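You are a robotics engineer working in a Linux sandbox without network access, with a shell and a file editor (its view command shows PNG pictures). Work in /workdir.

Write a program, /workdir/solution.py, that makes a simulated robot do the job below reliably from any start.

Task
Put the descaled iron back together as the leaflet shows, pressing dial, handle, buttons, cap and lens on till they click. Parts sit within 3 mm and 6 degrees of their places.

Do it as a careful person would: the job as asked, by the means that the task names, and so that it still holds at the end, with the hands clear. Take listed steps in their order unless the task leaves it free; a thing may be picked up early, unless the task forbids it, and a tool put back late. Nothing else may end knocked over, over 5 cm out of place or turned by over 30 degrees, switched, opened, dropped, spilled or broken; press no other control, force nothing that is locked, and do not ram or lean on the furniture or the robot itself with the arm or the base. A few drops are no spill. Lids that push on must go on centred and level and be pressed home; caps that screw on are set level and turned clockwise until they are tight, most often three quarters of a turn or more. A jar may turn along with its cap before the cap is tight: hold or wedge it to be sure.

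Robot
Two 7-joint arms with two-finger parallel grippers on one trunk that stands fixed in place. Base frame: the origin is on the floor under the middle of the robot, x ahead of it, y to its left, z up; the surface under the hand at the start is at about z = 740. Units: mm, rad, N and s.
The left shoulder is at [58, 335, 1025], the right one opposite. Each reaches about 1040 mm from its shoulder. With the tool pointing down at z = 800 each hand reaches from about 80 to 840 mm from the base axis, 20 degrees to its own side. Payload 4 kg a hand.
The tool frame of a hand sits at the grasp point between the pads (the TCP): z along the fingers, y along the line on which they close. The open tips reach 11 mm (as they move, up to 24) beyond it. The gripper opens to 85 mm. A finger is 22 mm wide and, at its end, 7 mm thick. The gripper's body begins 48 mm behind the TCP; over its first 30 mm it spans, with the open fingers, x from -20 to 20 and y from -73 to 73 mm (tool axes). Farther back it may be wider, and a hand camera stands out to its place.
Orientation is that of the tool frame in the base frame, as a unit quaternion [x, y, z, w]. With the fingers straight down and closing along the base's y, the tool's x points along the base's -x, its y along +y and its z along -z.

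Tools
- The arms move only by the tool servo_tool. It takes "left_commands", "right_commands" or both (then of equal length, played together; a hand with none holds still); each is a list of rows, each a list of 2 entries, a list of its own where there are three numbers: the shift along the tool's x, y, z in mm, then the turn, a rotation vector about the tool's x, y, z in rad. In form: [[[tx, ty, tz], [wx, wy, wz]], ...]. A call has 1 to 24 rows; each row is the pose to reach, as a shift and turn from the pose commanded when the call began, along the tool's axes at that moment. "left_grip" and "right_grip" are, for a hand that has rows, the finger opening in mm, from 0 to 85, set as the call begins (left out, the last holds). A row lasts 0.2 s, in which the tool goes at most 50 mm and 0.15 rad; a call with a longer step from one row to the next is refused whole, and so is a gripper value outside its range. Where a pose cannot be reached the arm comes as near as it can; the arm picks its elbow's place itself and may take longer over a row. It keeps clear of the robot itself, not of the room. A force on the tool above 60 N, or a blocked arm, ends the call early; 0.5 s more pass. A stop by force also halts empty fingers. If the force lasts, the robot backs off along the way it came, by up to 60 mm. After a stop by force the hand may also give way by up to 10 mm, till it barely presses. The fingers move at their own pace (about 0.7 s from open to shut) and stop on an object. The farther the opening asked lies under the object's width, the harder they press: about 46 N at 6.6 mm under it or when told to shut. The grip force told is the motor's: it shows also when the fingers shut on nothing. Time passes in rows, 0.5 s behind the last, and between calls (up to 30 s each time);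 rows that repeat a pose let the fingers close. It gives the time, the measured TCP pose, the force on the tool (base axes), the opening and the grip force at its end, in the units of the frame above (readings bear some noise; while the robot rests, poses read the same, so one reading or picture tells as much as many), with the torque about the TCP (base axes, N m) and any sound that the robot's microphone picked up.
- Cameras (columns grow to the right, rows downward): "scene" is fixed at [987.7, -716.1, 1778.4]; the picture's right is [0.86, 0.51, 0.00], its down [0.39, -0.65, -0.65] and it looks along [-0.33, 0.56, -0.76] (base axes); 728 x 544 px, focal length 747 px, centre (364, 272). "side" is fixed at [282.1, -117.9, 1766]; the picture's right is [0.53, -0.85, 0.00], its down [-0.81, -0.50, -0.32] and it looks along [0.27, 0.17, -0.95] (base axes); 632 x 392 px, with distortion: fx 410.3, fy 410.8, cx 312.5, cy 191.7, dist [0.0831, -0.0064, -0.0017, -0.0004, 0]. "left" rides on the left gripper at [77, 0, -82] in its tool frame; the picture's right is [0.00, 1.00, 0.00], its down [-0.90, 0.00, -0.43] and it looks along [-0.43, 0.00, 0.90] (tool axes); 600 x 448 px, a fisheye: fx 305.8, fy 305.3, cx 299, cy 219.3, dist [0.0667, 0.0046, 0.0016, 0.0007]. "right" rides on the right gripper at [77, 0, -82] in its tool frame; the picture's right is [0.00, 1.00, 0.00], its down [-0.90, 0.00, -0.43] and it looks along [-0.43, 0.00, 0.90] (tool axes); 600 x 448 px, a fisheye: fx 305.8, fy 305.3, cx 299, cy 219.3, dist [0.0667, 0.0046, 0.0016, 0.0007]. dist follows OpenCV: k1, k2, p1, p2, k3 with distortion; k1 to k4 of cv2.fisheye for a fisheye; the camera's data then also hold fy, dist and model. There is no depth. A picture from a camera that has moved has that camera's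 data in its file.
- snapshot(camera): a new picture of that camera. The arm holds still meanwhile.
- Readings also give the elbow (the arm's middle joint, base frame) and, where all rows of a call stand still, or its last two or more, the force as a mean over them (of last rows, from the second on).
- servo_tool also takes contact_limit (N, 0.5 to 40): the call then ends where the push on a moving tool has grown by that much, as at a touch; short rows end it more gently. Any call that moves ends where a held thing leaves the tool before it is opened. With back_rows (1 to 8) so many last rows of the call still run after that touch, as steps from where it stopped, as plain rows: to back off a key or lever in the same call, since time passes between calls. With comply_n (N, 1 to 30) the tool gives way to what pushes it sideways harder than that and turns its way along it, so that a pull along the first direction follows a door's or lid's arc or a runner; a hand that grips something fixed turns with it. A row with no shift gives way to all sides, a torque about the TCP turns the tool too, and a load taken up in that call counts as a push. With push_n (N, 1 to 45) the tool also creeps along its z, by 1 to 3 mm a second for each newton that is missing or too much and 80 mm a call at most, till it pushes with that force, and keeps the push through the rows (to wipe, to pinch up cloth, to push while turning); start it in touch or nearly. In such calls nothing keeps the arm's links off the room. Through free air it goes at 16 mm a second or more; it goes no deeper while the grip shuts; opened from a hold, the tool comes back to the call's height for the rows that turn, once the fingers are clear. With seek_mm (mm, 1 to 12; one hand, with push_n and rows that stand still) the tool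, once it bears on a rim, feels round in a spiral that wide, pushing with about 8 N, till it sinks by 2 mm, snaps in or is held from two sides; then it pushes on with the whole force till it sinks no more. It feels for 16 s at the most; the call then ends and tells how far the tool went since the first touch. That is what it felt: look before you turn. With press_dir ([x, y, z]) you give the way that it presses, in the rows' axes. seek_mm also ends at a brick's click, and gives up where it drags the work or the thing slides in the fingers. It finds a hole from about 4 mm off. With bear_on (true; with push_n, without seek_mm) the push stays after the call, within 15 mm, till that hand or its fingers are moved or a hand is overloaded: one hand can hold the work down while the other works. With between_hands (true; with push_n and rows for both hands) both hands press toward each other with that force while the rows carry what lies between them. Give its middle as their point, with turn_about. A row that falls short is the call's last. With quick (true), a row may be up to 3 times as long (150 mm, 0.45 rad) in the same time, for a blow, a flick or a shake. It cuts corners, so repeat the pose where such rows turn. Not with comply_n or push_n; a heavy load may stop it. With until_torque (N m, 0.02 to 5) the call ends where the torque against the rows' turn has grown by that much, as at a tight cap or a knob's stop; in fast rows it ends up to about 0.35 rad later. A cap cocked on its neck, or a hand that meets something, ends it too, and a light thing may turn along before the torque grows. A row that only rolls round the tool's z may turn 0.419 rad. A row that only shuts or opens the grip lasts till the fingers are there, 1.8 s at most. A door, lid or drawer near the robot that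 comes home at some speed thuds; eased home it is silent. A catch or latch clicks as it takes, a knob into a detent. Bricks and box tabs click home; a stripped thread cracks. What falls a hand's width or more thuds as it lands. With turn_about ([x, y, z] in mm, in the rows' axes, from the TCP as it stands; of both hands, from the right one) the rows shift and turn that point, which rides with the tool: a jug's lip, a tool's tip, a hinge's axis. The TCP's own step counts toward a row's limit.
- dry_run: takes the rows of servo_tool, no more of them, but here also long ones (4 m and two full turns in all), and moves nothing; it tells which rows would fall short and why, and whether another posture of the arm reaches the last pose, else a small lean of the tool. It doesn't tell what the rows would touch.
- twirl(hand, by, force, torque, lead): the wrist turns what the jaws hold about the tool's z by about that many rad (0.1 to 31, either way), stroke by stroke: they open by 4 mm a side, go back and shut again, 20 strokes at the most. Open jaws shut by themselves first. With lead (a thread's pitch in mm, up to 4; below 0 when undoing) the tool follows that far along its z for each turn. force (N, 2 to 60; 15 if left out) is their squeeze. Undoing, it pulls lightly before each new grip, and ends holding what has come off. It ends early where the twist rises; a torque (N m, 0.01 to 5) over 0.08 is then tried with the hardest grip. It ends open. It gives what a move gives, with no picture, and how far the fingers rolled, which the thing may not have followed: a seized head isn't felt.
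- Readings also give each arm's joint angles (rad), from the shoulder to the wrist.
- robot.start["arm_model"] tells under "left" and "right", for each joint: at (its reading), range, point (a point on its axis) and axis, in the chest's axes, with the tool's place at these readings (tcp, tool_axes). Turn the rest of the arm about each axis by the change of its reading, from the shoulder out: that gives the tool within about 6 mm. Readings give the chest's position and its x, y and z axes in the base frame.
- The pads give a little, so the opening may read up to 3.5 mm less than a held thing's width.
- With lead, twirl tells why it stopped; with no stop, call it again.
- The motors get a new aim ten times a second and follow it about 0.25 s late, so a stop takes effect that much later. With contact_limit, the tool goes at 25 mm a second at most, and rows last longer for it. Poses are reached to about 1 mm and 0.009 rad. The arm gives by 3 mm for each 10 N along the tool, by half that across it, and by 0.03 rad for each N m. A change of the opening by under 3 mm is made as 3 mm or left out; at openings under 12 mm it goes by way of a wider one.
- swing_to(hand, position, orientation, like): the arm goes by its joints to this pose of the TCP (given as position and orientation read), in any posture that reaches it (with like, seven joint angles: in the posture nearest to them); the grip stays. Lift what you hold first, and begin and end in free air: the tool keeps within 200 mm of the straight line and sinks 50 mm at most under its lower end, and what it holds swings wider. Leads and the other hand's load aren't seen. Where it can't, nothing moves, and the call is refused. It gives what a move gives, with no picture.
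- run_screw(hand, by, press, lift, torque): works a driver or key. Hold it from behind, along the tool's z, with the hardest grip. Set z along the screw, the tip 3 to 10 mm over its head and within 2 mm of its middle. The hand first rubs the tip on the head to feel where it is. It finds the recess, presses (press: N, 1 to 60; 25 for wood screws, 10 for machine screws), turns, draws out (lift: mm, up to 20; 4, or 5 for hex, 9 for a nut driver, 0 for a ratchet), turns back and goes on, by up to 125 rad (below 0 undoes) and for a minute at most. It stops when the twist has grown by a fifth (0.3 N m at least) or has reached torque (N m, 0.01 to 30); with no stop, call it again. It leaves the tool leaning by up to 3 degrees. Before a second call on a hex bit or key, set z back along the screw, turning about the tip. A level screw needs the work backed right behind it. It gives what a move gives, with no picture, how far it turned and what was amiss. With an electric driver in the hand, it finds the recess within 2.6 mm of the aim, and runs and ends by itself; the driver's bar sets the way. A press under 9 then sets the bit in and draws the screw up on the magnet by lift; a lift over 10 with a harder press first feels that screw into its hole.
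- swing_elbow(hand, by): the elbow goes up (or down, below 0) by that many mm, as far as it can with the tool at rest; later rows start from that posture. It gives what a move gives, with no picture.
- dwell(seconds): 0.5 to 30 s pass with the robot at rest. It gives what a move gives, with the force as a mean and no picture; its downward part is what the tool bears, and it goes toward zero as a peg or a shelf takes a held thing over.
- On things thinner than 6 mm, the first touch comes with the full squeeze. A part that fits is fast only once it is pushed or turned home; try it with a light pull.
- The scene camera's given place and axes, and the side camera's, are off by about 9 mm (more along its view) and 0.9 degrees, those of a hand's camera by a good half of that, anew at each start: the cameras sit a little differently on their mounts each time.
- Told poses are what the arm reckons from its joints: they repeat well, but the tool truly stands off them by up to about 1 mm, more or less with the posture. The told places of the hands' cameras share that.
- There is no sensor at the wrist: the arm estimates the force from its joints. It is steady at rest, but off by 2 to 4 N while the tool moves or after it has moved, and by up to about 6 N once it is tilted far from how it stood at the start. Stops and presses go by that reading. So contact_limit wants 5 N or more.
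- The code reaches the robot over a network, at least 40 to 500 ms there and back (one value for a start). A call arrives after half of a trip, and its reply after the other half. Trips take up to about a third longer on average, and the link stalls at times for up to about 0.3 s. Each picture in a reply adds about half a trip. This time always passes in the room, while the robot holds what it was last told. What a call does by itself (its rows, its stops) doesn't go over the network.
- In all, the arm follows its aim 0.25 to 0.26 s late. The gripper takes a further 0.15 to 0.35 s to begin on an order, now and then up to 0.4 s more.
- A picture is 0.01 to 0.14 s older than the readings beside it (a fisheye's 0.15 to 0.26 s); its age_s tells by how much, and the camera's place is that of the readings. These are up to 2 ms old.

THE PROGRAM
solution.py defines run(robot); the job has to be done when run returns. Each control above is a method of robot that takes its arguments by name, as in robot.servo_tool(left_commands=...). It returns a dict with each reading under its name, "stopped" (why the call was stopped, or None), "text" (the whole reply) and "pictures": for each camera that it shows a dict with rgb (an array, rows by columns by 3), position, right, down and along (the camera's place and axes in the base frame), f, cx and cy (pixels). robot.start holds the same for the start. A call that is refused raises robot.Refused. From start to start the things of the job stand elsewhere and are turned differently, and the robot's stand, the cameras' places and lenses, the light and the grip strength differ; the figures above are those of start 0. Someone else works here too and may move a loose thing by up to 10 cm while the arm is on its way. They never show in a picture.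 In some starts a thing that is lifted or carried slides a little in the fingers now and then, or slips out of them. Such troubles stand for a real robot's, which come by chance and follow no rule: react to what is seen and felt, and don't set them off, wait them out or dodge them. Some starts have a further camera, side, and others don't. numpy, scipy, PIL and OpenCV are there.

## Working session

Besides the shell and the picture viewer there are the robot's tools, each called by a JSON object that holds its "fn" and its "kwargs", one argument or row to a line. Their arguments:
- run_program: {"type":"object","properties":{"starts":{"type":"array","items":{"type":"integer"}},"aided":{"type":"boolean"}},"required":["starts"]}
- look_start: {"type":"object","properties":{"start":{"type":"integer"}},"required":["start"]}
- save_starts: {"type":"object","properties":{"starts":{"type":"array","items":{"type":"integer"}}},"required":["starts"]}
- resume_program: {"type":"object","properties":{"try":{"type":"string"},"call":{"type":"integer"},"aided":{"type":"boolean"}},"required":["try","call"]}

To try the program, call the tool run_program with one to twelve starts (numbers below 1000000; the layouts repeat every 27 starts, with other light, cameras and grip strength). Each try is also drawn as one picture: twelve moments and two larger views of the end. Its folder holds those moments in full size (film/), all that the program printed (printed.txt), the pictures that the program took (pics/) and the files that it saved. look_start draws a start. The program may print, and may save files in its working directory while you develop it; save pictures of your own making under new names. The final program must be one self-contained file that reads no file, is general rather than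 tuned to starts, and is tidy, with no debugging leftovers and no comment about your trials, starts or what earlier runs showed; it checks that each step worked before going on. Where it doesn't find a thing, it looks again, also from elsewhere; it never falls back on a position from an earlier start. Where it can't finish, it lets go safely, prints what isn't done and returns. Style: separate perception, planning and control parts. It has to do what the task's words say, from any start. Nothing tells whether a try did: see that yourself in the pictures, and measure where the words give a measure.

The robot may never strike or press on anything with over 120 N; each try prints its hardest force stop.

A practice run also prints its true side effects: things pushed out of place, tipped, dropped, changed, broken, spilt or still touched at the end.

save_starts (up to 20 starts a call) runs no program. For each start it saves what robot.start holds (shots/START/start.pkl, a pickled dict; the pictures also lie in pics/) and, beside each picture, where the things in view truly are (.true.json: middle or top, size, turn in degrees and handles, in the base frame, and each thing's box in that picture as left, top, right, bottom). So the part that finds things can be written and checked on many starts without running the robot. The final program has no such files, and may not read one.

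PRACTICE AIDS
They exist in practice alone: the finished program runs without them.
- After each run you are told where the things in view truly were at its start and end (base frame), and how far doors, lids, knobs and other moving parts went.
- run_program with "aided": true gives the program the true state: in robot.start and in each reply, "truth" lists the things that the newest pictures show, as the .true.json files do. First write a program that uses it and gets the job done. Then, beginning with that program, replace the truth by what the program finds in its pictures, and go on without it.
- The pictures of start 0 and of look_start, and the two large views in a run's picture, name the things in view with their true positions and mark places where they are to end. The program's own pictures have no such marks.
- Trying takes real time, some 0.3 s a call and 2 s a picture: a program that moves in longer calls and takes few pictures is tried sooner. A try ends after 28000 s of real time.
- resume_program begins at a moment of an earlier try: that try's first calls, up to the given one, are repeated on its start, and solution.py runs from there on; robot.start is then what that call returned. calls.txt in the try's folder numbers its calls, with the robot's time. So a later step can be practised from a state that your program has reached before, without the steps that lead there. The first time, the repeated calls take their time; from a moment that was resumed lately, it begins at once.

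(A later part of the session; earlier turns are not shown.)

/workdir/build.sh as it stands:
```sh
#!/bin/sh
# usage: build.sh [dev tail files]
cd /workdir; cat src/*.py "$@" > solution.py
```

```bash
cd /workdir
sed 's/stopped in row [0-9]* (.* hand): the force on the tool changed.*/TOUCH/' runs/010_start13/printed.txt | cut -c1-230 | head -130
```

```text
## thermostat left cost4 tilt-0 early2 slide0
   loc [12] [ 0.2 -1.9  0.   0.   0.   2.3] sup0.74
   loc [12, 13] [ 0.  -0.1 -0.   0.   0.  -2.7] sup0.76
   servo l {'contact_limit': 7.0} grip None w50.4 f0 miss [ 0.82 -0.36 -0.21] z769.7 F [ 0.2 -1.4 -0.1] t79  
   servo l {} grip 0 w36.0 f41 miss [ 0.61 -0.27 -0.16] z769.7 F [ 0.3 -1.4  0.2] t80  
   held 14 [-0.1  0.  -0.3  0.  -3.2  0.1] sup0.77 w 36.0
   iron [15] [ 0.2  0.  -0.1 -0.2 -0.2  7.5] last [ 0.2  0.  -0.1 -0.2 -0.2  7.5] sup 77
   held 16 [ 0.1  0.   0.  -0.   1.   1. ] sup0.81 w 36.0
   iron [15, 16] [-0.  -0.1  0.3  0.5 -0.4  0.3] last [-0.  -0.1  0.3  0.5 -0.4  0.3] sup 67
   servo l {'contact_limit': 7.0} grip None w36.0 f42 miss [ 0.95 -0.49  3.54] z785.2 F [-0.5 -1.6 -0.3] t93 TOUCH
   servo l {'push_n': 12, 'seek_mm': 3} grip None w36.0 f42 miss [-4.8 -2.  -5.8] z779.4 F [-0.3 -1.6 -0.9] t98 stopped in row 5 (left hand): it sank and bears again, or is held from two sides; the commanded pose is now the measur
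   servo l {'contact_limit': 7.0} grip None w36.0 f42 miss [ 0.   -0.1  -0.56] z781.1 F [-0.4 -1.1 -1.3] t99  
   iron [17] [ 2.5 -2.7 -0.1 -0.8  0.2  5.4] last [-2.6  2.3 -0.3  1.1 -0.2  5.7] sup 67 68
## seal right cost0 tilt-0 early0 slide0
   servo r {} grip 30 w29.6 f0 miss [2.31 0.89 0.42] z897.7 F [0.9 0.  0.3] t111  
   loc [18] [0.4 0.6 0.  0.  0.  0. ] sup0.99
   loc [18, 19] [ 0.2 -0.4 -0.1  0.   0.   0. ] sup0.86
   servo r {'contact_limit': 7.0} grip None w29.6 f0 miss [ 0.09 -0.01  0.04] z777.2 F [ 0.5 -0.9  0.5] t118  
   servo r {} grip 0 w12.4 f42 miss [ 0.27 -0.3   0.73] z777.9 F [ 0.3 -0.3  0.3] t119  
   held 20 [-0.3  0.  -0.2  0.   0.7  0. ] sup0.61 w 12.4
   iron [21] [ 0.   1.1  0.3  1.1  0.  -2.3] last [-0.2 -0.8  0.2 -1.4 -0.3  0.2] sup 75 88
   held 22 [-0.1  0.  -0.1  0.1  1.3  0. ] sup0.63 w 12.4
   iron [21, 22] [-0.3  0.1 -0.1 -0.4  0.6  1.5] last [ 0.2  0.1 -0.3  0.3 -0.9  7.2] sup 69 89
   servo r {'contact_limit': 7.0} grip None w12.4 f42 miss [-0.25 -0.1   9.69] z793.6 F [0.  0.3 0.8] t130 TOUCH
   servo r {'push_n': 12, 'seek_mm': 3} grip None w12.4 f42 miss [ 0.6 -0.8 -7.9] z785.7 F [-3.1 -0.7  9. ] t147  the right tool went since the first touch: [0.1, -0.9, -4.9]
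   servo r {'contact_limit': 7.0} grip None w12.4 f42 miss [0.1  0.   1.79] z785.7 F [-3.8 -1.7 12.7] t148  
   servo r {} grip None w21.2 f0 miss [ 0.56 -0.9  -6.87] z827.8 F [ 0.9 -1.9  0.2] t150  
   iron [23] [ 0.7  0.8 -0.5 -0.6 -0.1  0.3] last [-0.5  0.9 -0.7 -0.3 -0.9  0.3] sup 72 88 69
## skirt left cost20 tilt-7 early8 slide0
   servo r {} grip None w21.2 f0 miss [-0.57  0.79  3.32] z987.1 F [ 0.6 -1.1  0.3] t157  
   loc [24] [-0.1 -0.3  0.   0.   0.   0.9] sup0.90
   loc [24, 25] [ 0.2  0.1 -0.3  0.   0.  -0.7] sup0.85
   servo l {'contact_limit': 7.0} grip None w66.4 f0 miss [-0.14  0.37 -0.61] z766.4 F [-0.2 -1.9 -0.2] t168  
   servo l {} grip 0 w52.0 f42 miss [-0.51  0.28 -0.35] z766.5 F [-0.5 -1.9 -0.4] t169  
   held 26 [ 0.2  0.5 -0.1 -0.1  0.8  1.6] sup0.76 w 52.0
   iron [27] [-0.6 -1.1  0.3  0.7 -0.1 -2.1] last [ 0.4 -1.4  0.2  0.7  0.3 -2.1] sup 56 61 81
   held 28 [ 0.2  0.3  0.7 -0.1  1.4  7. ] sup0.45 w 51.1
   iron [27, 28] [ 0.1  0.1  0.   0.  -0.   1.3] last [-0.  -0.  -0.   0.1 -0.1  1.3] sup 61 60 81
   servo l {'contact_limit': 7.0} grip None w51.1 f38 miss [-0.15 -0.23  0.05] z791.5 F [-0.8 -1.3 -0.3] t182  
   iron [29] [-0.7  0.5 -0.4 -0.7 -0.1  2.1] last [-0.6 -0.  -0.3 -0.5 -0.2  7.9] sup 47 73 81 76
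## tank right cost0 tilt-0 early0 slide0
   loc [30] [-0.3  0.1  0.   0.   0.   0.4] sup0.72
   loc [30, 31] [ 0.  -0.2 -0.2  0.   0.   0.2] sup0.75
   servo r {'contact_limit': 7.0} grip None w84.8 f0 miss [-0.34  1.15 -0.67] z791.0 F [ 0.3 -0.7 -0.1] t200  
   servo r {} grip 0 w70.8 f42 miss [ 0.15 -0.24 -0.2 ] z791.3 F [ 0.1 -1.   0.3] t202  
   held 32 [ 0.4  0.3 -0.3  0.6 -0.2 -2.1] sup0.74 w 70.8
   iron [33] [-0.2  1.   0.1  0.2  1.1  0.2] last [-0.6  1.2  0.2  0.4  1.6  0.4] sup 76 93 98 85
   held 34 [ 0.1 -0.  -0.1  0.4 -1.6  0.3] sup0.72 w 70.8
   iron [33, 34] [ 0.2 -0.1  0.1  0.1 -0.5  1.4] last [ 0.  -0.1  0.2  0.7 -0.4  1.3] sup 75 87 95 80
   servo r {'contact_limit': 7.0} grip None w70.8 f41 miss [-0.26  0.1   4.22] z823.1 F [ 0.2 -1.4  0.3] t214 TOUCH
   iron [35] [-0.   0.3 -0.1  0.2 -0.6  0.7] last [-0.3  0.2 -0.1  0.4 -0.3  2.1] sup 78 85 0 83 73
## heel rest left cost0 tilt-0 early0 slide0
   loc [36] [0.9 0.3 0.  0.  0.  0.6] sup0.58
   loc [36, 37] [-0.1 -0.1 -0.1  0.   0.   3.1] sup0.57
   servo l {'contact_limit': 7.0} grip None w46.4 f0 miss [-0.25 -0.93  0.04] z800.3 F [-0.6 -2.7 -0.5] t233  
   servo l {} grip 0 w32.0 f42 miss [-0.19 -0.59  0.23] z800.5 F [-0.6 -2.6 -0.1] t235  
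   held 38 [-0.4 -0.1  0.5 -0.2 -2.6  1.1] sup0.50 w 32.0
   iron [39] [ 0.  -1.1  0.1 -0.   0.7  0.2] last [ 0.3 -1.   0.1 -0.1  1.2 -0.1] sup 63 71 0 63 66
   held 40 [ 0.5  0.2  0.3  0.4 -0.3 -1. ] sup0.31 w 32.0
   iron [39, 40] [-0.1  0.   0.   0.4 -0.4  1. ] last [ 0.   0.1  0.2  0.7 -0.   0.8] sup 45 75 0 60 63
   servo l {'contact_limit': 7.0} grip None w32.0 f42 miss [ 0.89 -0.34  6.95] z836.2 F [ 0.7 -1.   0.7] t248 TOUCH
   iron [41] [ 0.3 -0.3 -0.3 -0.6  0.3 -0.6] last [-0.6  0.4 -0.2  0.5 -0.7 -0.8] sup 37 76 0 61 61 57
## dial right cost2 tilt-7 early0 slide0
   loc [42] [0.2 0.1 0.  0.  0.  0. ] sup0.82
   loc [42, 43] [ 0.1 -0.1  0.3  0.   0.   0. ] sup0.61
   servo r {'contact_limit': 7.0} grip None w67.2 f0 miss [ 0.23 -0.29  0.75] z763.7 F [-0.3 -2.  -0.3] t264  
   servo r {} grip 0 w53.2 f42 miss [ 0.37 -0.22  0.76] z763.9 F [ 0.2 -1.6  1.7] t266  
   held 44 [ 0.1 -0.1  0.1 -0.   1.  -0.5] sup0.39 w 53.2
   iron [45] [-0.5  1.7  0.3  0.2 -0.   1.8] last [ 0.5 -1.6  0.3 -0.2 -0.1  1.3] sup 0 82 0 79 56 50
   held 46 [-0.2  0.2 -0.4  0.1 -1.4  0.1] sup0.43 w 53.2
   iron [45, 46] [ 0.   0.  -0.   0.2  1.1 -0. ] last [-0.  -0.   0.  -0.6 -1.3  0.6] sup 0 83 0 82 65 52
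   servo r {'contact_limit': 7.0} grip None w53.2 f41 miss [0.4  1.27 5.23] z800.7 F [-0.7  0.2  4.3] t282  
   servo r {'push_n': 20} grip None w53.2 f42 miss [ 0.9  0.6 -0.8] z799.9 F [-4.5 -4.6 19.4] t284  
   servo r {'push_n': 35} grip None w53.2 f42 miss [ 0.1  0.1 -3.3] z796.6 F [-9.3 -9.9 33.4] t286  heard: snap
   servo r {} grip None w57.6 f0 miss [ -0.92  -1.32 -27.12] z819.6 F [ 1.  -0.7 -0.9] t289  
   iron [47] [-0.3  0.2 -0.3 -0.3 -0.6 -1.7] last [-1.3  0.7 -0.6 -0.4 -1.1 -1.7] sup 0 0 0 100 58 56 49
   servo r {} grip 0 w0.0 f33 miss [0.64 0.22 0.33] z839.1 F [ 0.3 -0.5 -0.6] t293  
   servo r {'contact_limit': 7.0} grip None w0.0 f32 miss [0.14 0.62 5.33] z815.1 F [ 0.3 -1.1  1.5] t295 TOUCH
   servo r {'push_n': 25} grip None w0.0 f32 miss [ 1.1  0.8 -0.6] z814.5 F [-4.9 -5.4 24. ] t297  
   servo r {'push_n': 45} grip None w0.0 f32 miss [ 2.2  3.6 -0.2] z814.3 F [-7.9 -7.3 44.5] t298  
   servo r {} grip None w0.0 f32 miss [  2.34  -0.08 -23.37] z815.4 F [ 5.5  3.4 13.9] t299  
## pump left cost0 tilt-0 early0 slide0
   servo r {} grip None w0.0 f33 miss [-2.96 -1.11 -2.75] z969.6 F [ 0.   0.3 -0.3] t305  
   loc [48] [-0.3 -1.   0.   0.   0.   0. ] sup0.69
   loc [48, 49] [-0.1  0.  -0.2  0.   0.   0. ] sup0.69
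   servo l {'contact_limit': 7.0} grip None w22.0 f0 miss [-0.65  0.65  0.3 ] z807.4 F [ 0.6 -1.2 -0.7] t316  
   servo l {} grip 0 w8.0 f42 miss [-0.09  0.08  0.63] z807.8 F [ 0.3 -1.1 -1.4] t317  
   held 50 [-0.3 -0.  -0.2  0.3 -1.8  0.1] sup0.65 w 8.0
   iron [51] [-4.   0.8  0.2  0.8 -1.1  0.9] last [-3.4  0.7  0.   0.9 -0.9  0.9] sup 40 0 0 53 73 56 90
   held 52 [-0.2  0.2  0.   0.  -4.2 -0.1] sup0.71 w 8.0
   iron [51, 52] [-0.2  0.1 -0.2 -0.2  0.4  1.1] last [ 0.1 -0.  -0.3  0.   0.3  1.3] sup 48 0 0 52 67 54 91
   servo l {'contact_limit': 7.0} grip None w8.0 f42 miss [ 0.41  0.16 28.34] z882.1 F [-0.4 -1.3 -2.5] t329 TOUCH
   iron [53] [-0.3  0.2 -0.4 -1.4 -0.4  1.7] last [-0.4 -1.1 -0.5  1.8 -1.4  4.5] sup 66 0 0 50 60 46 98 49
## pump left cost1 tilt7 early0 slide0
   loc [54] [-0.4 -1.2  0.   0.   0.   0. ] sup0.90
   loc [54, 55] [-0.1 -0.  -0.2  0.   0.   0. ] sup0.85
   servo l {'contact_limit': 7.0} grip None w22.4 f0 miss [-0.37 -0.68  0.34] z808.1 F [ 0.5 -2.   0.8] t341  
   servo l {} grip 0 w8.0 f42 miss [ 0.02 -0.31  0.26] z808.1 F [ 0.4 -2.2  1. ] t342  
   held 56 [-0.5 -0.  -0.4  0.  -2.6 -0. ] sup0.56 w 8.0
   iron [57] [ 0.1 -0.2  0.2  0.1  0.6 -1.3] last [-0.1  0.4  0.2 -0.4 -0.9  1.6] sup 35 0 0 65 79 52 86 60
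   held 58 [ 0.  -0.   0.  -0.  -0.8  0.1] sup0.52 w 8.0
   iron [57, 58] [ 0.  -0.   0.4  0.2 -0.4  1.3] last [-0.1 -0.2  0.4  0.8 -0.1  4.6] sup 53 0 0 62 69 50 87 49
   servo l {'contact_limit': 7.0} grip None w8.0 f41 miss [-0.13 -0.59 28.85] z882.8 F [-0.3 -1.  -2.1] t354 TOUCH
   iron [59] [ 0.4  0.   0.2  0.7 -0.2 -1.8] last [ 0.4  0.5  0.2 -0.2  0.8 -2.1] sup 62 0 0 59 55 48 92 41 50
## handle left cost0 tilt-0 early0 slide0
   loc [60] [ 0.  -0.2  0.   0.   0.   0.3] sup0.81
   loc [60, 61] [ 0.   0.3 -0.1  0.   0.  -0.2] sup0.78
   servo l {'contact_limit': 7.0} grip None w42.4 f0 miss [ 0.15 -0.11 -0.2 ] z766.4 F [-0.4 -0.9 -0.2] t367  
   servo l {} grip 0 w28.8 f42 miss [0.22 0.12 0.25] z766.8 F [-0.7 -1.2  0.3] t369  
   held 62 [-0.2  0.2 -0.1  0.   2.7  1.2] sup0.78 w 28.8
   iron [63] [-0.7  0.3  0.1 -0.   0.5 -3.1] last [-0.  -0.6  0.1 -0.7  0.2 -2.5] sup 0 0 0 77 97 0 0 0 0
   held 64 [ 0.   0.   0.1  0.  -0.2 -1.5] sup0.77 w 28.8
   iron [63, 64] [-0.4 -0.1  0.1 -0.2 -0.1  1.2] last [ 0.1 -0.3  0.2 -0.1 -0.2  1.4] sup 0 0 0 91 80 0 0 0 0
   servo l {'contact_limit': 7.0} grip None w28.8 f42 miss [ 0.25  0.75 27.21] z876.2 F [ 0.8 -1.9  0.9] t382 TOUCH
   servo l {'push_n': 20} grip None w28.4 f42 miss [ 1.3  0.6 -3.6] z872.6 F [-1.7  2.1 15.3] t384  
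   servo l {'push_n': 35} grip None w28.4 f42 miss [ 0.6  2.6 -6. ] z866.6 F [-6.7  6.2 34.9] t385  
   servo l {} grip None w33.5 f0 miss [ -2.32  -3.45 -19.3 ] z897.3 F [ 0.5 -2.2 -1.8] t388  
   iron [65] [ 0.2  0.2  0.8  0.4  0.1 -3.6] last [ -0.1   0.    0.9   0.5   0.4 -10.5] sup 0 0 0 61 43 40 0 0 0 28
   servo l {} grip 0 w0.0 f34 miss [-0.05 -0.43 -0.1 ] z899.1 F [-0.2 -0.6  0. ] t394  
   servo l {'contact_limit': 7.0} grip None w0.0 f34 miss [ 0.05 -0.33 19.4 ] z889.6 F [-1.1 -1.7  0.7] t395 TOUCH
   servo l {'push_n': 25} grip None w0.0 f34 miss [ 1.4 -0.1 -0.6] z889.0 F [-7.   1.4 24.3] t397  
   servo l {'push_n': 45} grip None w0.0 f34 miss [ 0.1 -1.3 -4. ] z885.0 F [-10.5   2.3  41.1] t398  
   servo l {} grip None w0.0 f34 miss [  1.45  -1.73 -14.5 ] z884.7 F [-0.7 -2.9 17.5] t399  
## button left cost6 tilt-7 early0 slide0
   servo l {} grip 32 w30.0 f4 miss [-2.62  4.04 -3.36] z883.1 F [-4.7  3.6 13.6] t402  
   servo l {} grip 32 w29.6 f2 miss [-0.32  0.44 -3.06] z883.4 F [-3.5  3.2  8.7] t403  
   servo l {} grip 32 w33.2 f0 miss [ 0.98 -1.96 -3.26] z883.2 F [-0.8  0.4  4.4] t405  
Traceback (most recent call last):
  File "solution.py", line 970, in run
    j.assemble()
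```

View /workdir/runs/010_start13/film.png

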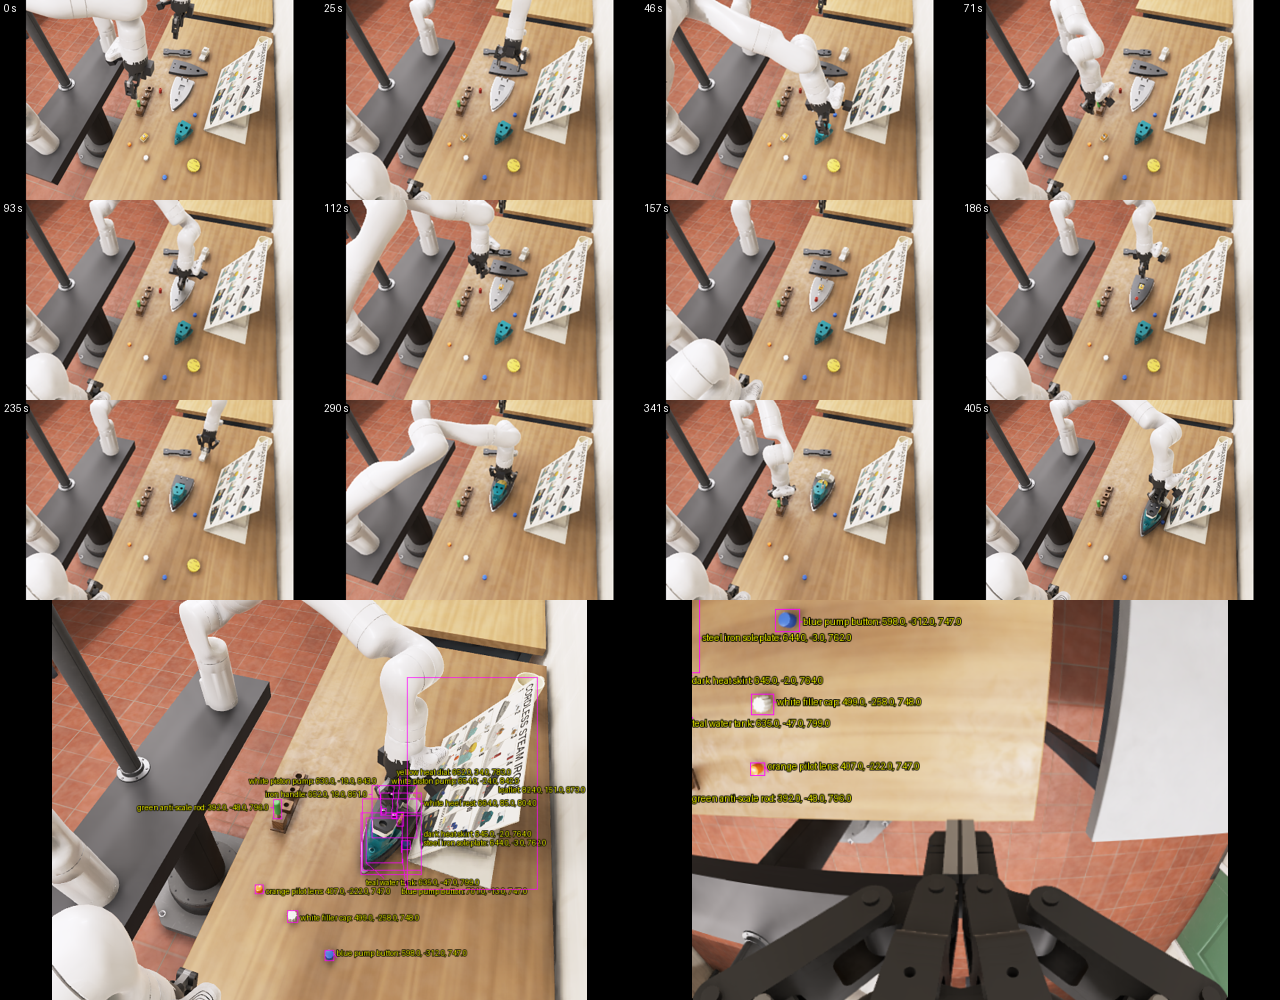

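```bash
cd /workdir; awk '$2>325 && $2<333' runs/010_start13/calls.txt; grep -m1 -A0 "seek_mm" runs/010_start13/printed.txt | cut -c100-600
cat > dev/t_x.py <<'E'
import numpy as np
def run(robot):
    def show(tag,r):
        print(tag,r['left_position'],r['left_contact_force'],r['left_width'],r['clock'],[l for l in r['text'].split('\n') if not l.startswith(('clock','left_','right_','chest','truth')) and 'allow a turn' not in l])
    Z=[[0,0,0],[0,0,0]]
    show('start',robot.start)
    for f in (4,8,8,12,12,18,25,35):
        show('push%d'%f,robot.servo_tool(left_commands=[Z]*6,push_n=f))
    show('still',robot.servo_tool(left_commands=[Z]*3))
    show('dwell',robot.dwell(seconds=1))
    for i in range(4): show('up4',robot.servo_tool(left_commands=[[[0,0,-4],[0,0,0]]]*3))
    show('open',robot.servo_tool(left_commands=[Z],left_grip=20))
    show('up',robot.servo_tool(left_commands=[[[0,0,-40],[0,0,0]]]*3))
    robot.snapshot(camera='left')
E
cp dev/t_x.py solution.py
```

```text
217 325.9 s dwell
218 326.0 s snapshot
219 327.2 s servo_tool
220 328.8 s servo_tool
221 330.0 s servo_tool
222 331.2 s servo_tool
223 332.3 s dwell
224 332.4 s snapshot
.6 -0.9] t98 stopped in row 5 (left hand): it sank and bears again, or is held from two sides; the commanded pose is now the measured one the left tool went since the first touch: [-4.8, -2.2, -6.0] | stopped in row 5 (left hand): it sank and bears again, or is held from two sides; the commanded pose is now the measured one
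```

```bash
cd /workdir && ls && cat build.sh && wc -l src/*.py dev/*.py
```

```text
build.sh
dev
pics
runs
shots
solution.py
src
start0
v
#!/bin/sh
# usage: build.sh [dev tail files]
cd /workdir; cat src/*.py "$@" > solution.py
  208 src/10_geometry.py
  118 src/20_parts.py
  180 src/30_perception.py
   77 src/40_reach.py
  104 src/45_grasps.py
  106 src/50_control.py
  112 src/60_job.py
   48 dev/ba0.py
   55 dev/base.py
   13 dev/c1.py
   14 dev/c2.py
   16 dev/e1.py
   33 dev/e2.py
   12 dev/e3.py
   40 dev/e4.py
   25 dev/e5.py
   34 dev/eng.py
    9 dev/f1.py
   16 dev/f2.py
    9 dev/f3.py
   12 dev/f4.py
   12 dev/f5.py
  122 dev/fitm.py
   40 dev/geo.py
   14 dev/leaf.py
   31 dev/lib.py
   21 dev/o1.py
   14 dev/o2.py
    7 dev/o3.py
   14 dev/p1.py
   13 dev/sheet.py
   20 dev/t_aided.py
   47 dev/t_log.py
   14 dev/t_survey.py
   14 dev/t_x.py
 1624 total
```

```bash
cd /workdir && cat src/10_geometry.py src/20_parts.py
```

```text
"""Reassembles the cordless steam iron in the order of its leaflet.

Parts: geometry, shapes, perception, planning, control, the job. Units: mm, rad, N.
A pose is a 4x4 matrix; a part's frame has its origin under its foot and x toward the iron's nose.
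"""
from collections import namedtuple
from functools import lru_cache
from itertools import product

import cv2
import numpy as np
from scipy.spatial.transform import Rotation

# ======================================================================================
# Geometry
# ======================================================================================

HANDS = ("left", "right")
UP = np.array([0.0, 0.0, 1.0])


def rot_z(angle):
    c, s = np.cos(angle), np.sin(angle)
    return np.array([[c, -s, 0], [s, c, 0], [0, 0, 1.0]])


def rot_y(angle):
    c, s = np.cos(angle), np.sin(angle)
    return np.array([[c, 0, s], [0, 1.0, 0], [-s, 0, c]])


def frame(position=(0, 0, 0), rotation=np.eye(3)):
    pose = np.eye(4)
    pose[:3, :3], pose[:3, 3] = rotation, position
    return pose


def level(x, y, z, yaw=0.0):
    return frame((x, y, z), rot_z(yaw))


def twist(vector):
    """The pose with the given shift (first three) and rotation vector (last three)."""
    return frame(vector[:3], cv2.Rodrigues(np.array(vector[3:6], float))[0])


def untwist(pose):
    return np.r_[pose[:3, 3], Rotation.from_matrix(pose[:3, :3]).as_rotvec()]


def inverse(pose):
    return frame(-pose[:3, :3].T @ pose[:3, 3], pose[:3, :3].T)


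def apply(pose, points):
    return np.asarray(points, float) @ pose[:3, :3].T + pose[:3, 3]


def shifted(pose, x=0.0, y=0.0, z=0.0):
    return frame(pose[:3, 3] + (x, y, z), pose[:3, :3])


def yaw_of(pose):
    return np.arctan2(pose[1, 0], pose[0, 0])


def lean_of(pose):
    return np.arccos(np.clip(pose[2, 2], -1, 1))


def wrap(angle):
    return (angle + np.pi) % (2 * np.pi) - np.pi


def unit(vectors):
    return vectors / np.maximum(np.linalg.norm(vectors, axis=-1, keepdims=True), 1e-12)


def pointing_down(yaw, tilt=0.0):
    """Tool axes with the fingers down; at yaw 0 the camera is on the -x side and tilt swings the tips to +x."""
    return rot_z(yaw) @ rot_y(-tilt) @ np.diag([-1.0, 1.0, -1.0])


def circle(diameter, x=0.0, y=0.0, sides=24):
    angles = np.arange(sides) * 2 * np.pi / sides
    return np.c_[x + diameter / 2 * np.cos(angles), y + diameter / 2 * np.sin(angles)]


def rounded(corners, radius):
    """The outline with its sharp corners rounded."""
    corners, outline = np.asarray(corners, float), []
    for before, corner, after in zip(np.roll(corners, 1, 0), corners, np.roll(corners, -1, 0)):
        back, ahead = unit(before - corner), unit(after - corner)
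        turn = np.pi - np.arccos(np.clip(back @ ahead, -1, 1))
        if turn < 0.6 or radius <= 0:
            outline.append(corner)
            continue
        reach = radius * np.tan(turn / 2)
        centre = corner + unit(back + ahead) * np.hypot(reach, radius)
        start = np.r_[corner + back * reach - centre, 0]
        outline += [centre + (rot_z(turn * k / 5) @ start)[:2] for k in range(6)]
    return np.array(outline)


def mirrored(half, radius=0.0):
    """An outline from its half at y > 0, given from the nose to the back."""
    other = [(x, -y) for x, y in half[::-1] if y > 0]
    return rounded(list(half) + other, radius)


def slab(back, front, width, radius=0.0):
    return mirrored([(front, width / 2), (back, width / 2)], radius)


def bow(back, nose, width, power, radius, cut=None):
    """The iron's pointed outline, cut off square at x = cut."""
    stations = np.linspace(nose, back if cut is None else cut, 14 if cut is None else 8)
    return mirrored([(x, width / 2 * (1 - ((x - back) / (nose - back)) ** power)) for x in stations], radius)


class Solid:
    """A convex body between two outlines with matching corners."""

    def __init__(self, low, bottom, top, high=None, drawn=True):
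        self.low = np.c_[low, np.full(len(low), float(bottom))]
        self.high = np.c_[low if high is None else high, np.full(len(low), float(top))]
        self.drawn = drawn
        low_next, high_next = np.roll(self.low, -1, 0), np.roll(self.high, -1, 0)
        self.sides = unit(np.cross(high_next - self.low, self.high - low_next))
        self.normals = np.vstack([self.sides, UP, -UP])
        self.corners = np.vstack([self.low, self.high])
        self.offsets = (self.corners @ self.normals.T).max(0)
        self.centre = self.corners.mean(0)
        self.radius = np.linalg.norm(self.corners - self.centre, axis=1).max()

    def distance(self, points):
        """A lower bound of the distance to the body, negative inside it."""
        return (points @ self.normals.T - self.offsets).max(-1)

    def hides(self, points, eye, margin=0.0):
        """Which of the points the body hides from the eye."""
        rays = unit(points - eye)
        near = np.linalg.norm(np.cross(rays, self.centre - eye), axis=1) < self.radius + 2 * margin
        at_point = points[near] @ self.normals.T - self.offsets - margin
        at_eye = eye @ self.normals.T - self.offsets - margin
        crossing = at_point / (at_point - at_eye + 1e-12)
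        enter = np.where(at_point > 0, np.where(at_eye < 0, crossing, 2.0), 0.0).max(1)
        leave = np.where((at_point <= 0) & (at_eye > 0), crossing, 1.0).min(1)
        near[near] = enter < leave
        return near

    def edges(self):
        """Start, end and the normals of the two adjoining faces, for every edge."""
        up = np.tile(UP, (len(self.low), 1))
        return [(self.high, np.roll(self.high, -1, 0), up, self.sides),
                (self.low, np.roll(self.low, -1, 0), -up, self.sides),
                (self.low, self.high, np.roll(self.sides, 1, 0), self.sides)]


def rim(outline, height):
    """The edges of a hole in a level face."""
    start = np.c_[outline, np.full(len(outline), float(height))]
    end = np.roll(start, -1, 0)
    return start, end, np.tile(UP, (len(start), 1)), unit(np.cross(UP, end - start))


class Shape:
    """Solids and holes, with sample points along the edges that a camera can see."""

    def __init__(self, solids, rims=(), spacing=2.0):
        self.solids = solids
        groups = [(k, *edge) for k, solid in enumerate(solids) if solid.drawn for edge in solid.edges()]
        groups += [(-1, *edge) for edge in rims]
        rows = []
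        for owner, start, end, first, second in groups:
            for a, b, n1, n2 in zip(start, end, first, second):
                count = max(1, round(np.linalg.norm(b - a) / spacing))
                along = (np.arange(count)[:, None] + 0.5) / count
                rows.append(np.c_[a + along * (b - a), np.tile(np.r_[unit(b - a), n1, n2, owner], (count, 1))])
        rows = np.vstack(rows)
        beside = rows[:, :3] + 0.3 * (rows[:, 9:12] - rows[:, 6:9] * (abs(rows[:, 8:9]) > 0.99))
        for k, solid in enumerate(solids):
            keep = (solid.distance(beside) > 0) | (rows[:, 12] == k) | (rows[:, 12] < 0)
            rows, beside = rows[keep], beside[keep]
        self.points, self.tangents, self.first, self.second = (rows[:, i:i + 3] for i in (0, 3, 6, 9))
        self.owner = rows[:, 12].astype(int)
        self.crease = (self.first * self.second).sum(1) < 0.8
        self.corners = np.vstack([solid.corners for solid in solids])
        self.height = self.corners[:, 2].max()
        self.reach = np.linalg.norm(self.corners[:, :2], axis=1).max()

    def seen_from(self, eye):
        """Indices of the edge samples in sight of the eye (given in the shape's frame)."""
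        facing_first = ((eye - self.points) * self.first).sum(1) > 0
        facing_second = ((eye - self.points) * self.second).sum(1) > 0
        outline = facing_first != facing_second
        index = np.flatnonzero(np.where(self.owner < 0, facing_first, outline | (facing_first & self.crease)))
        lifted = self.points[index] + 0.3 * unit(eye - self.points[index]) + 0.05 * UP
        for k, solid in enumerate(self.solids):
            keep = ~solid.hides(lifted, eye) | (self.owner[index] == k)
            index, lifted = index[keep], lifted[keep]
        return index

    def hides(self, points, eye, margin=0.0):
        return np.any([solid.hides(points, eye, margin) for solid in self.solids], axis=0)

    def distance(self, points):
        return np.min([solid.distance(points) for solid in self.solids], axis=0)


# ======================================================================================
# The parts and the gripper
# ======================================================================================

TABLE = 740.0
QUARTER = np.pi / 2
ONE_WAY, TWO_WAYS, ANY_WAY = 1, 2, 24

# A way to hold a part: where along its x, the yaw of the tool, the width between the pads, the finger tips'
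# heights over its foot, and how far off the pads' middle it may sit.
Grip = namedtuple("Grip", "x yaw width tips slides", defaults=[(0,)])

# turns: equivalent yaws. lead: how far above its seat it meets its guide. early: how far above its seat the
# fingers may let go. push: where along its x, and how far open, the finger tips press it home.
Kind = namedtuple("Kind", "name shape turns grips lead early push clicks", defaults=[ONE_WAY, (), 0, 0, (0, 0), False])


def post(diameter, bottom, top, x=0.0, y=0.0):
    return Solid(circle(diameter, x, y, 24 if diameter < 30 else 40), bottom, top)


def soleplate_shape():
    solids = [Solid(bow(-113.3, 115.2, 112.5, 2.75, 5.1), 0, 4.1), Solid(bow(-109.3, 109.8, 102.3, 2.75, 5.1), 4.1, 16)]
    pins = [post(6.1, 16, 43, x, y) for x, y in ((-91.8, 16), (-91.8, -16), (6.3, 0))]
    return Shape(solids + pins, [rim(circle(16.7, 48.2), 16), rim(slab(-58.7, -21.4, 27.2), 16)])


def skirt_shape():
    holes = [circle(7, -90, 16), circle(7, -90, -16), circle(7, 8.1), circle(17, 50.1), slab(-57.2, -18.8, 28.6)]
    body = Solid(bow(-110.9, 113.1, 110.2, 2.75, 5.7), 0, 16, bow(-108.1, 111.7, 104.3, 2.75, 5.7))
    return Shape([body], [rim(hole, 16) for hole in holes])


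def tank_shape():
    solids = [Solid(bow(-160.9, 58.6, 96.8, 2.75, 4.5, -50), 0, 14), Solid(bow(-160.9, 52.4, 90.6, 2.75, 3.6, -47.5), 14, 24.2),
              Solid(mirrored([(21.3, 15), (-0.1, 24.1), (-50.1, 24.1)], 5.5), 24.2, 54), post(13.2, 24.2, 32, 36.4)]
    holes = [circle(13.5, -23.9, 12.5), circle(13.5, -23.9, -12.5), circle(8.8, 6.2)]
    return Shape(solids, [rim(hole, 54) for hole in holes] + [rim(circle(8.6, 36.4), 32)])


def heel_shape():
    return Shape([Solid(slab(-19, 19, 96, 7), 0, 14.5), Solid(slab(-17.5, 17.5, 95.5, 5), 14.5, 34, slab(-16.3, 16.3, 47.8, 1)),
                  Solid(slab(-16, 16, 43.8, 1), 34, 54), Solid(slab(-7.4, 7.4, 20, 0.5), 54, 65)])


def handle_shape():
    outlines = [mirrored([(-47.7, 14), (-56.7, 22.8), (-85.8, 22.8)], 7), slab(-54.7, 16.1, 28.1),
                mirrored([(86.2, 15), (65.4, 24), (18.1, 24), (10.1, 14)], 7)]
    solids = [Solid(outline, bottom, top) for outline in outlines for bottom, top in ((0, 13.8), (13.8, 24.1))]
    holes = [circle(9.2, 41, 12.5), circle(9.2, 41, -12.5), circle(17.2, 71.1)]
    return Shape(solids + [post(6.1, 24.1, 29.5, -69)], [rim(hole, 24.1) for hole in holes])


def thermostat_shape():
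    blocks = [Solid(slab(-18.1, 18.1, 26.1, 3), 0, 13.1), Solid(slab(-16, 16, 20, 2.2), 13.1, 20)]
    return Shape(blocks + [post(12.1, 20, 27), post(6, 27, 37)])


def rack_shape():
    blocks = [Solid(slab(x - 15, x + 15, 30, 3), 6, top) for x, top in ((-75, 22), (-25, 22), (25, 22), (76, 40))]
    return Shape([Solid(slab(-95, 95, 40, 3), 0, 6)] + blocks)


@lru_cache(None)
def gripper_at(width):
    """The palm and the fingers at this opening, in the tool frame."""
    tip, half = tip_reach(width), width / 2

    def band(x, inner, outer, side):
        return slab(-x, x, outer - inner) + (0, side * (inner + outer) / 2)

    solids = [Solid(slab(-38, 38, 84), -130, -74)]
    for side in (1, -1):
        solids += [Solid(band(11, half, half + 6.5, side), tip - 38, tip - 2.5),
                   Solid(band(10, half, half + 6.5, side), tip - 2.5, tip, band(8, half, half + 6.5, side)),
                   Solid(band(7.5, half + 6, half + 14, side), tip - 40, tip - 5, band(7.5, half + 6, half + 12.5, side)),
                   Solid(band(20, 5, 68, side), -90, tip - 37, band(20, half + 1, half + 26, side))]
    return Shape(solids, spacing=3.0)


def tip_reach(width):
    """How far the finger tips reach beyond the TCP at this opening."""
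    return np.sqrt(57.5 ** 2 - (width / 2 - 5.7) ** 2) - 34.2


CAMERA_AND_WRIST = Shape([Solid(slab(38, 112, 50), -135, -70), post(96, -310, -130)], spacing=12)
SOLEPLATE = Kind("soleplate", soleplate_shape())
RACK = Kind("rack", rack_shape())
THERMOSTAT = Kind("thermostat", thermostat_shape(), TWO_WAYS,
                  [Grip(0, 0, 26, (8, 5.5)), Grip(0, QUARTER, 36, (8, 5.5))], lead=6, early=2)
SEAL = Kind("seal", Shape([post(16, 0, 31.7)], [rim(circle(5.8), 31.7)]), ANY_WAY, [Grip(0, 0, 16, (14,))], lead=6)
SKIRT = Kind("skirt", skirt_shape(), ONE_WAY, [Grip(-83.2, yaw, 52, (7,)) for yaw in (QUARTER, -QUARTER)],
             lead=28, early=12, push=(-5, 60))
TANK = Kind("tank", tank_shape(), ONE_WAY,
            [Grip(-14, yaw, 48, (32,)) for yaw in (0, np.pi)] + [Grip(-14.4, yaw, 71.4, (37,)) for yaw in (QUARTER, -QUARTER)],
            lead=12, push=(-8, 0))
HEEL = Kind("heel rest", heel_shape(), TWO_WAYS, [Grip(0, 0, 44, (38,)), Grip(0, QUARTER, 32, (38,))], lead=12)
DIAL = Kind("dial", Shape([post(52.5, 0, 14.6)]), ANY_WAY, [Grip(0, 0, 53, (2.5,))], lead=11, clicks=True)
PUMP = Kind("pump", Shape([post(12.6, 0, 29), post(7.6, 29, 61)]), ANY_WAY, [Grip(0, 0, 8, (38,))], lead=30)
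HANDLE = Kind("handle", handle_shape(), ONE_WAY, [Grip(-4, yaw, 28, (4,)) for yaw in (0, np.pi)],
              lead=32, push=(-4, 0), clicks=True)
BUTTON = Kind("button", Shape([post(17.9, 0, 14.2)]), ANY_WAY, [Grip(0, 0, 18, (2.5,), (0, 3, -3))], lead=8, clicks=True)
ROD = Kind("rod", Shape([post(7.1, 0, 48), Solid(circle(14.6), 48, 98.7, circle(16.4))]), ANY_WAY,
           [Grip(0, 0, 16, (84,))], lead=80, early=14)
LENS = Kind("lens", Shape([post(15.9, 0, 13.3)]), ANY_WAY, [Grip(0, 0, 16, (2.5,))], lead=6, clicks=True)
CAP = Kind("cap", Shape([post(20.8, 0, 15.5)]), ANY_WAY, [Grip(0, 0, 21, (3,), (0, 4, -4, 7.5, -7.5))], lead=8, clicks=True)

# The leaflet's steps: the part, the part that locates it, and its seat in that one's frame.
LEAFLET = [(THERMOSTAT, SOLEPLATE, (-40, 0, 10)), (SEAL, SOLEPLATE, (48.2, 0, 10)), (SKIRT, SOLEPLATE, (-1.85, 0, 16)),
           (TANK, SOLEPLATE, (42, 0, 32)), (HEEL, SOLEPLATE, (-91.8, 0, 32)), (DIAL, THERMOSTAT, (0, 0, 27)),
           (PUMP, TANK, (-23.9, 12.5, 24)), (PUMP, TANK, (-23.9, -12.5, 24)), (HANDLE, SOLEPLATE, (-22.9, 0, 86)),
           (BUTTON, HANDLE, (41, 12.5, 24)), (BUTTON, HANDLE, (41, -12.5, 24)), (ROD, HANDLE, (71.1, 0, -56)),
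           (LENS, HANDLE, (-69, 0, 24)), (CAP, TANK, (36.4, 0, 24.2))]

# Where pumps and rod stand in the rack.
RACKED = [(PUMP, (-25, 0, 6)), (PUMP, (25, 0, 6)), (ROD, (76, 0, 6))]
```

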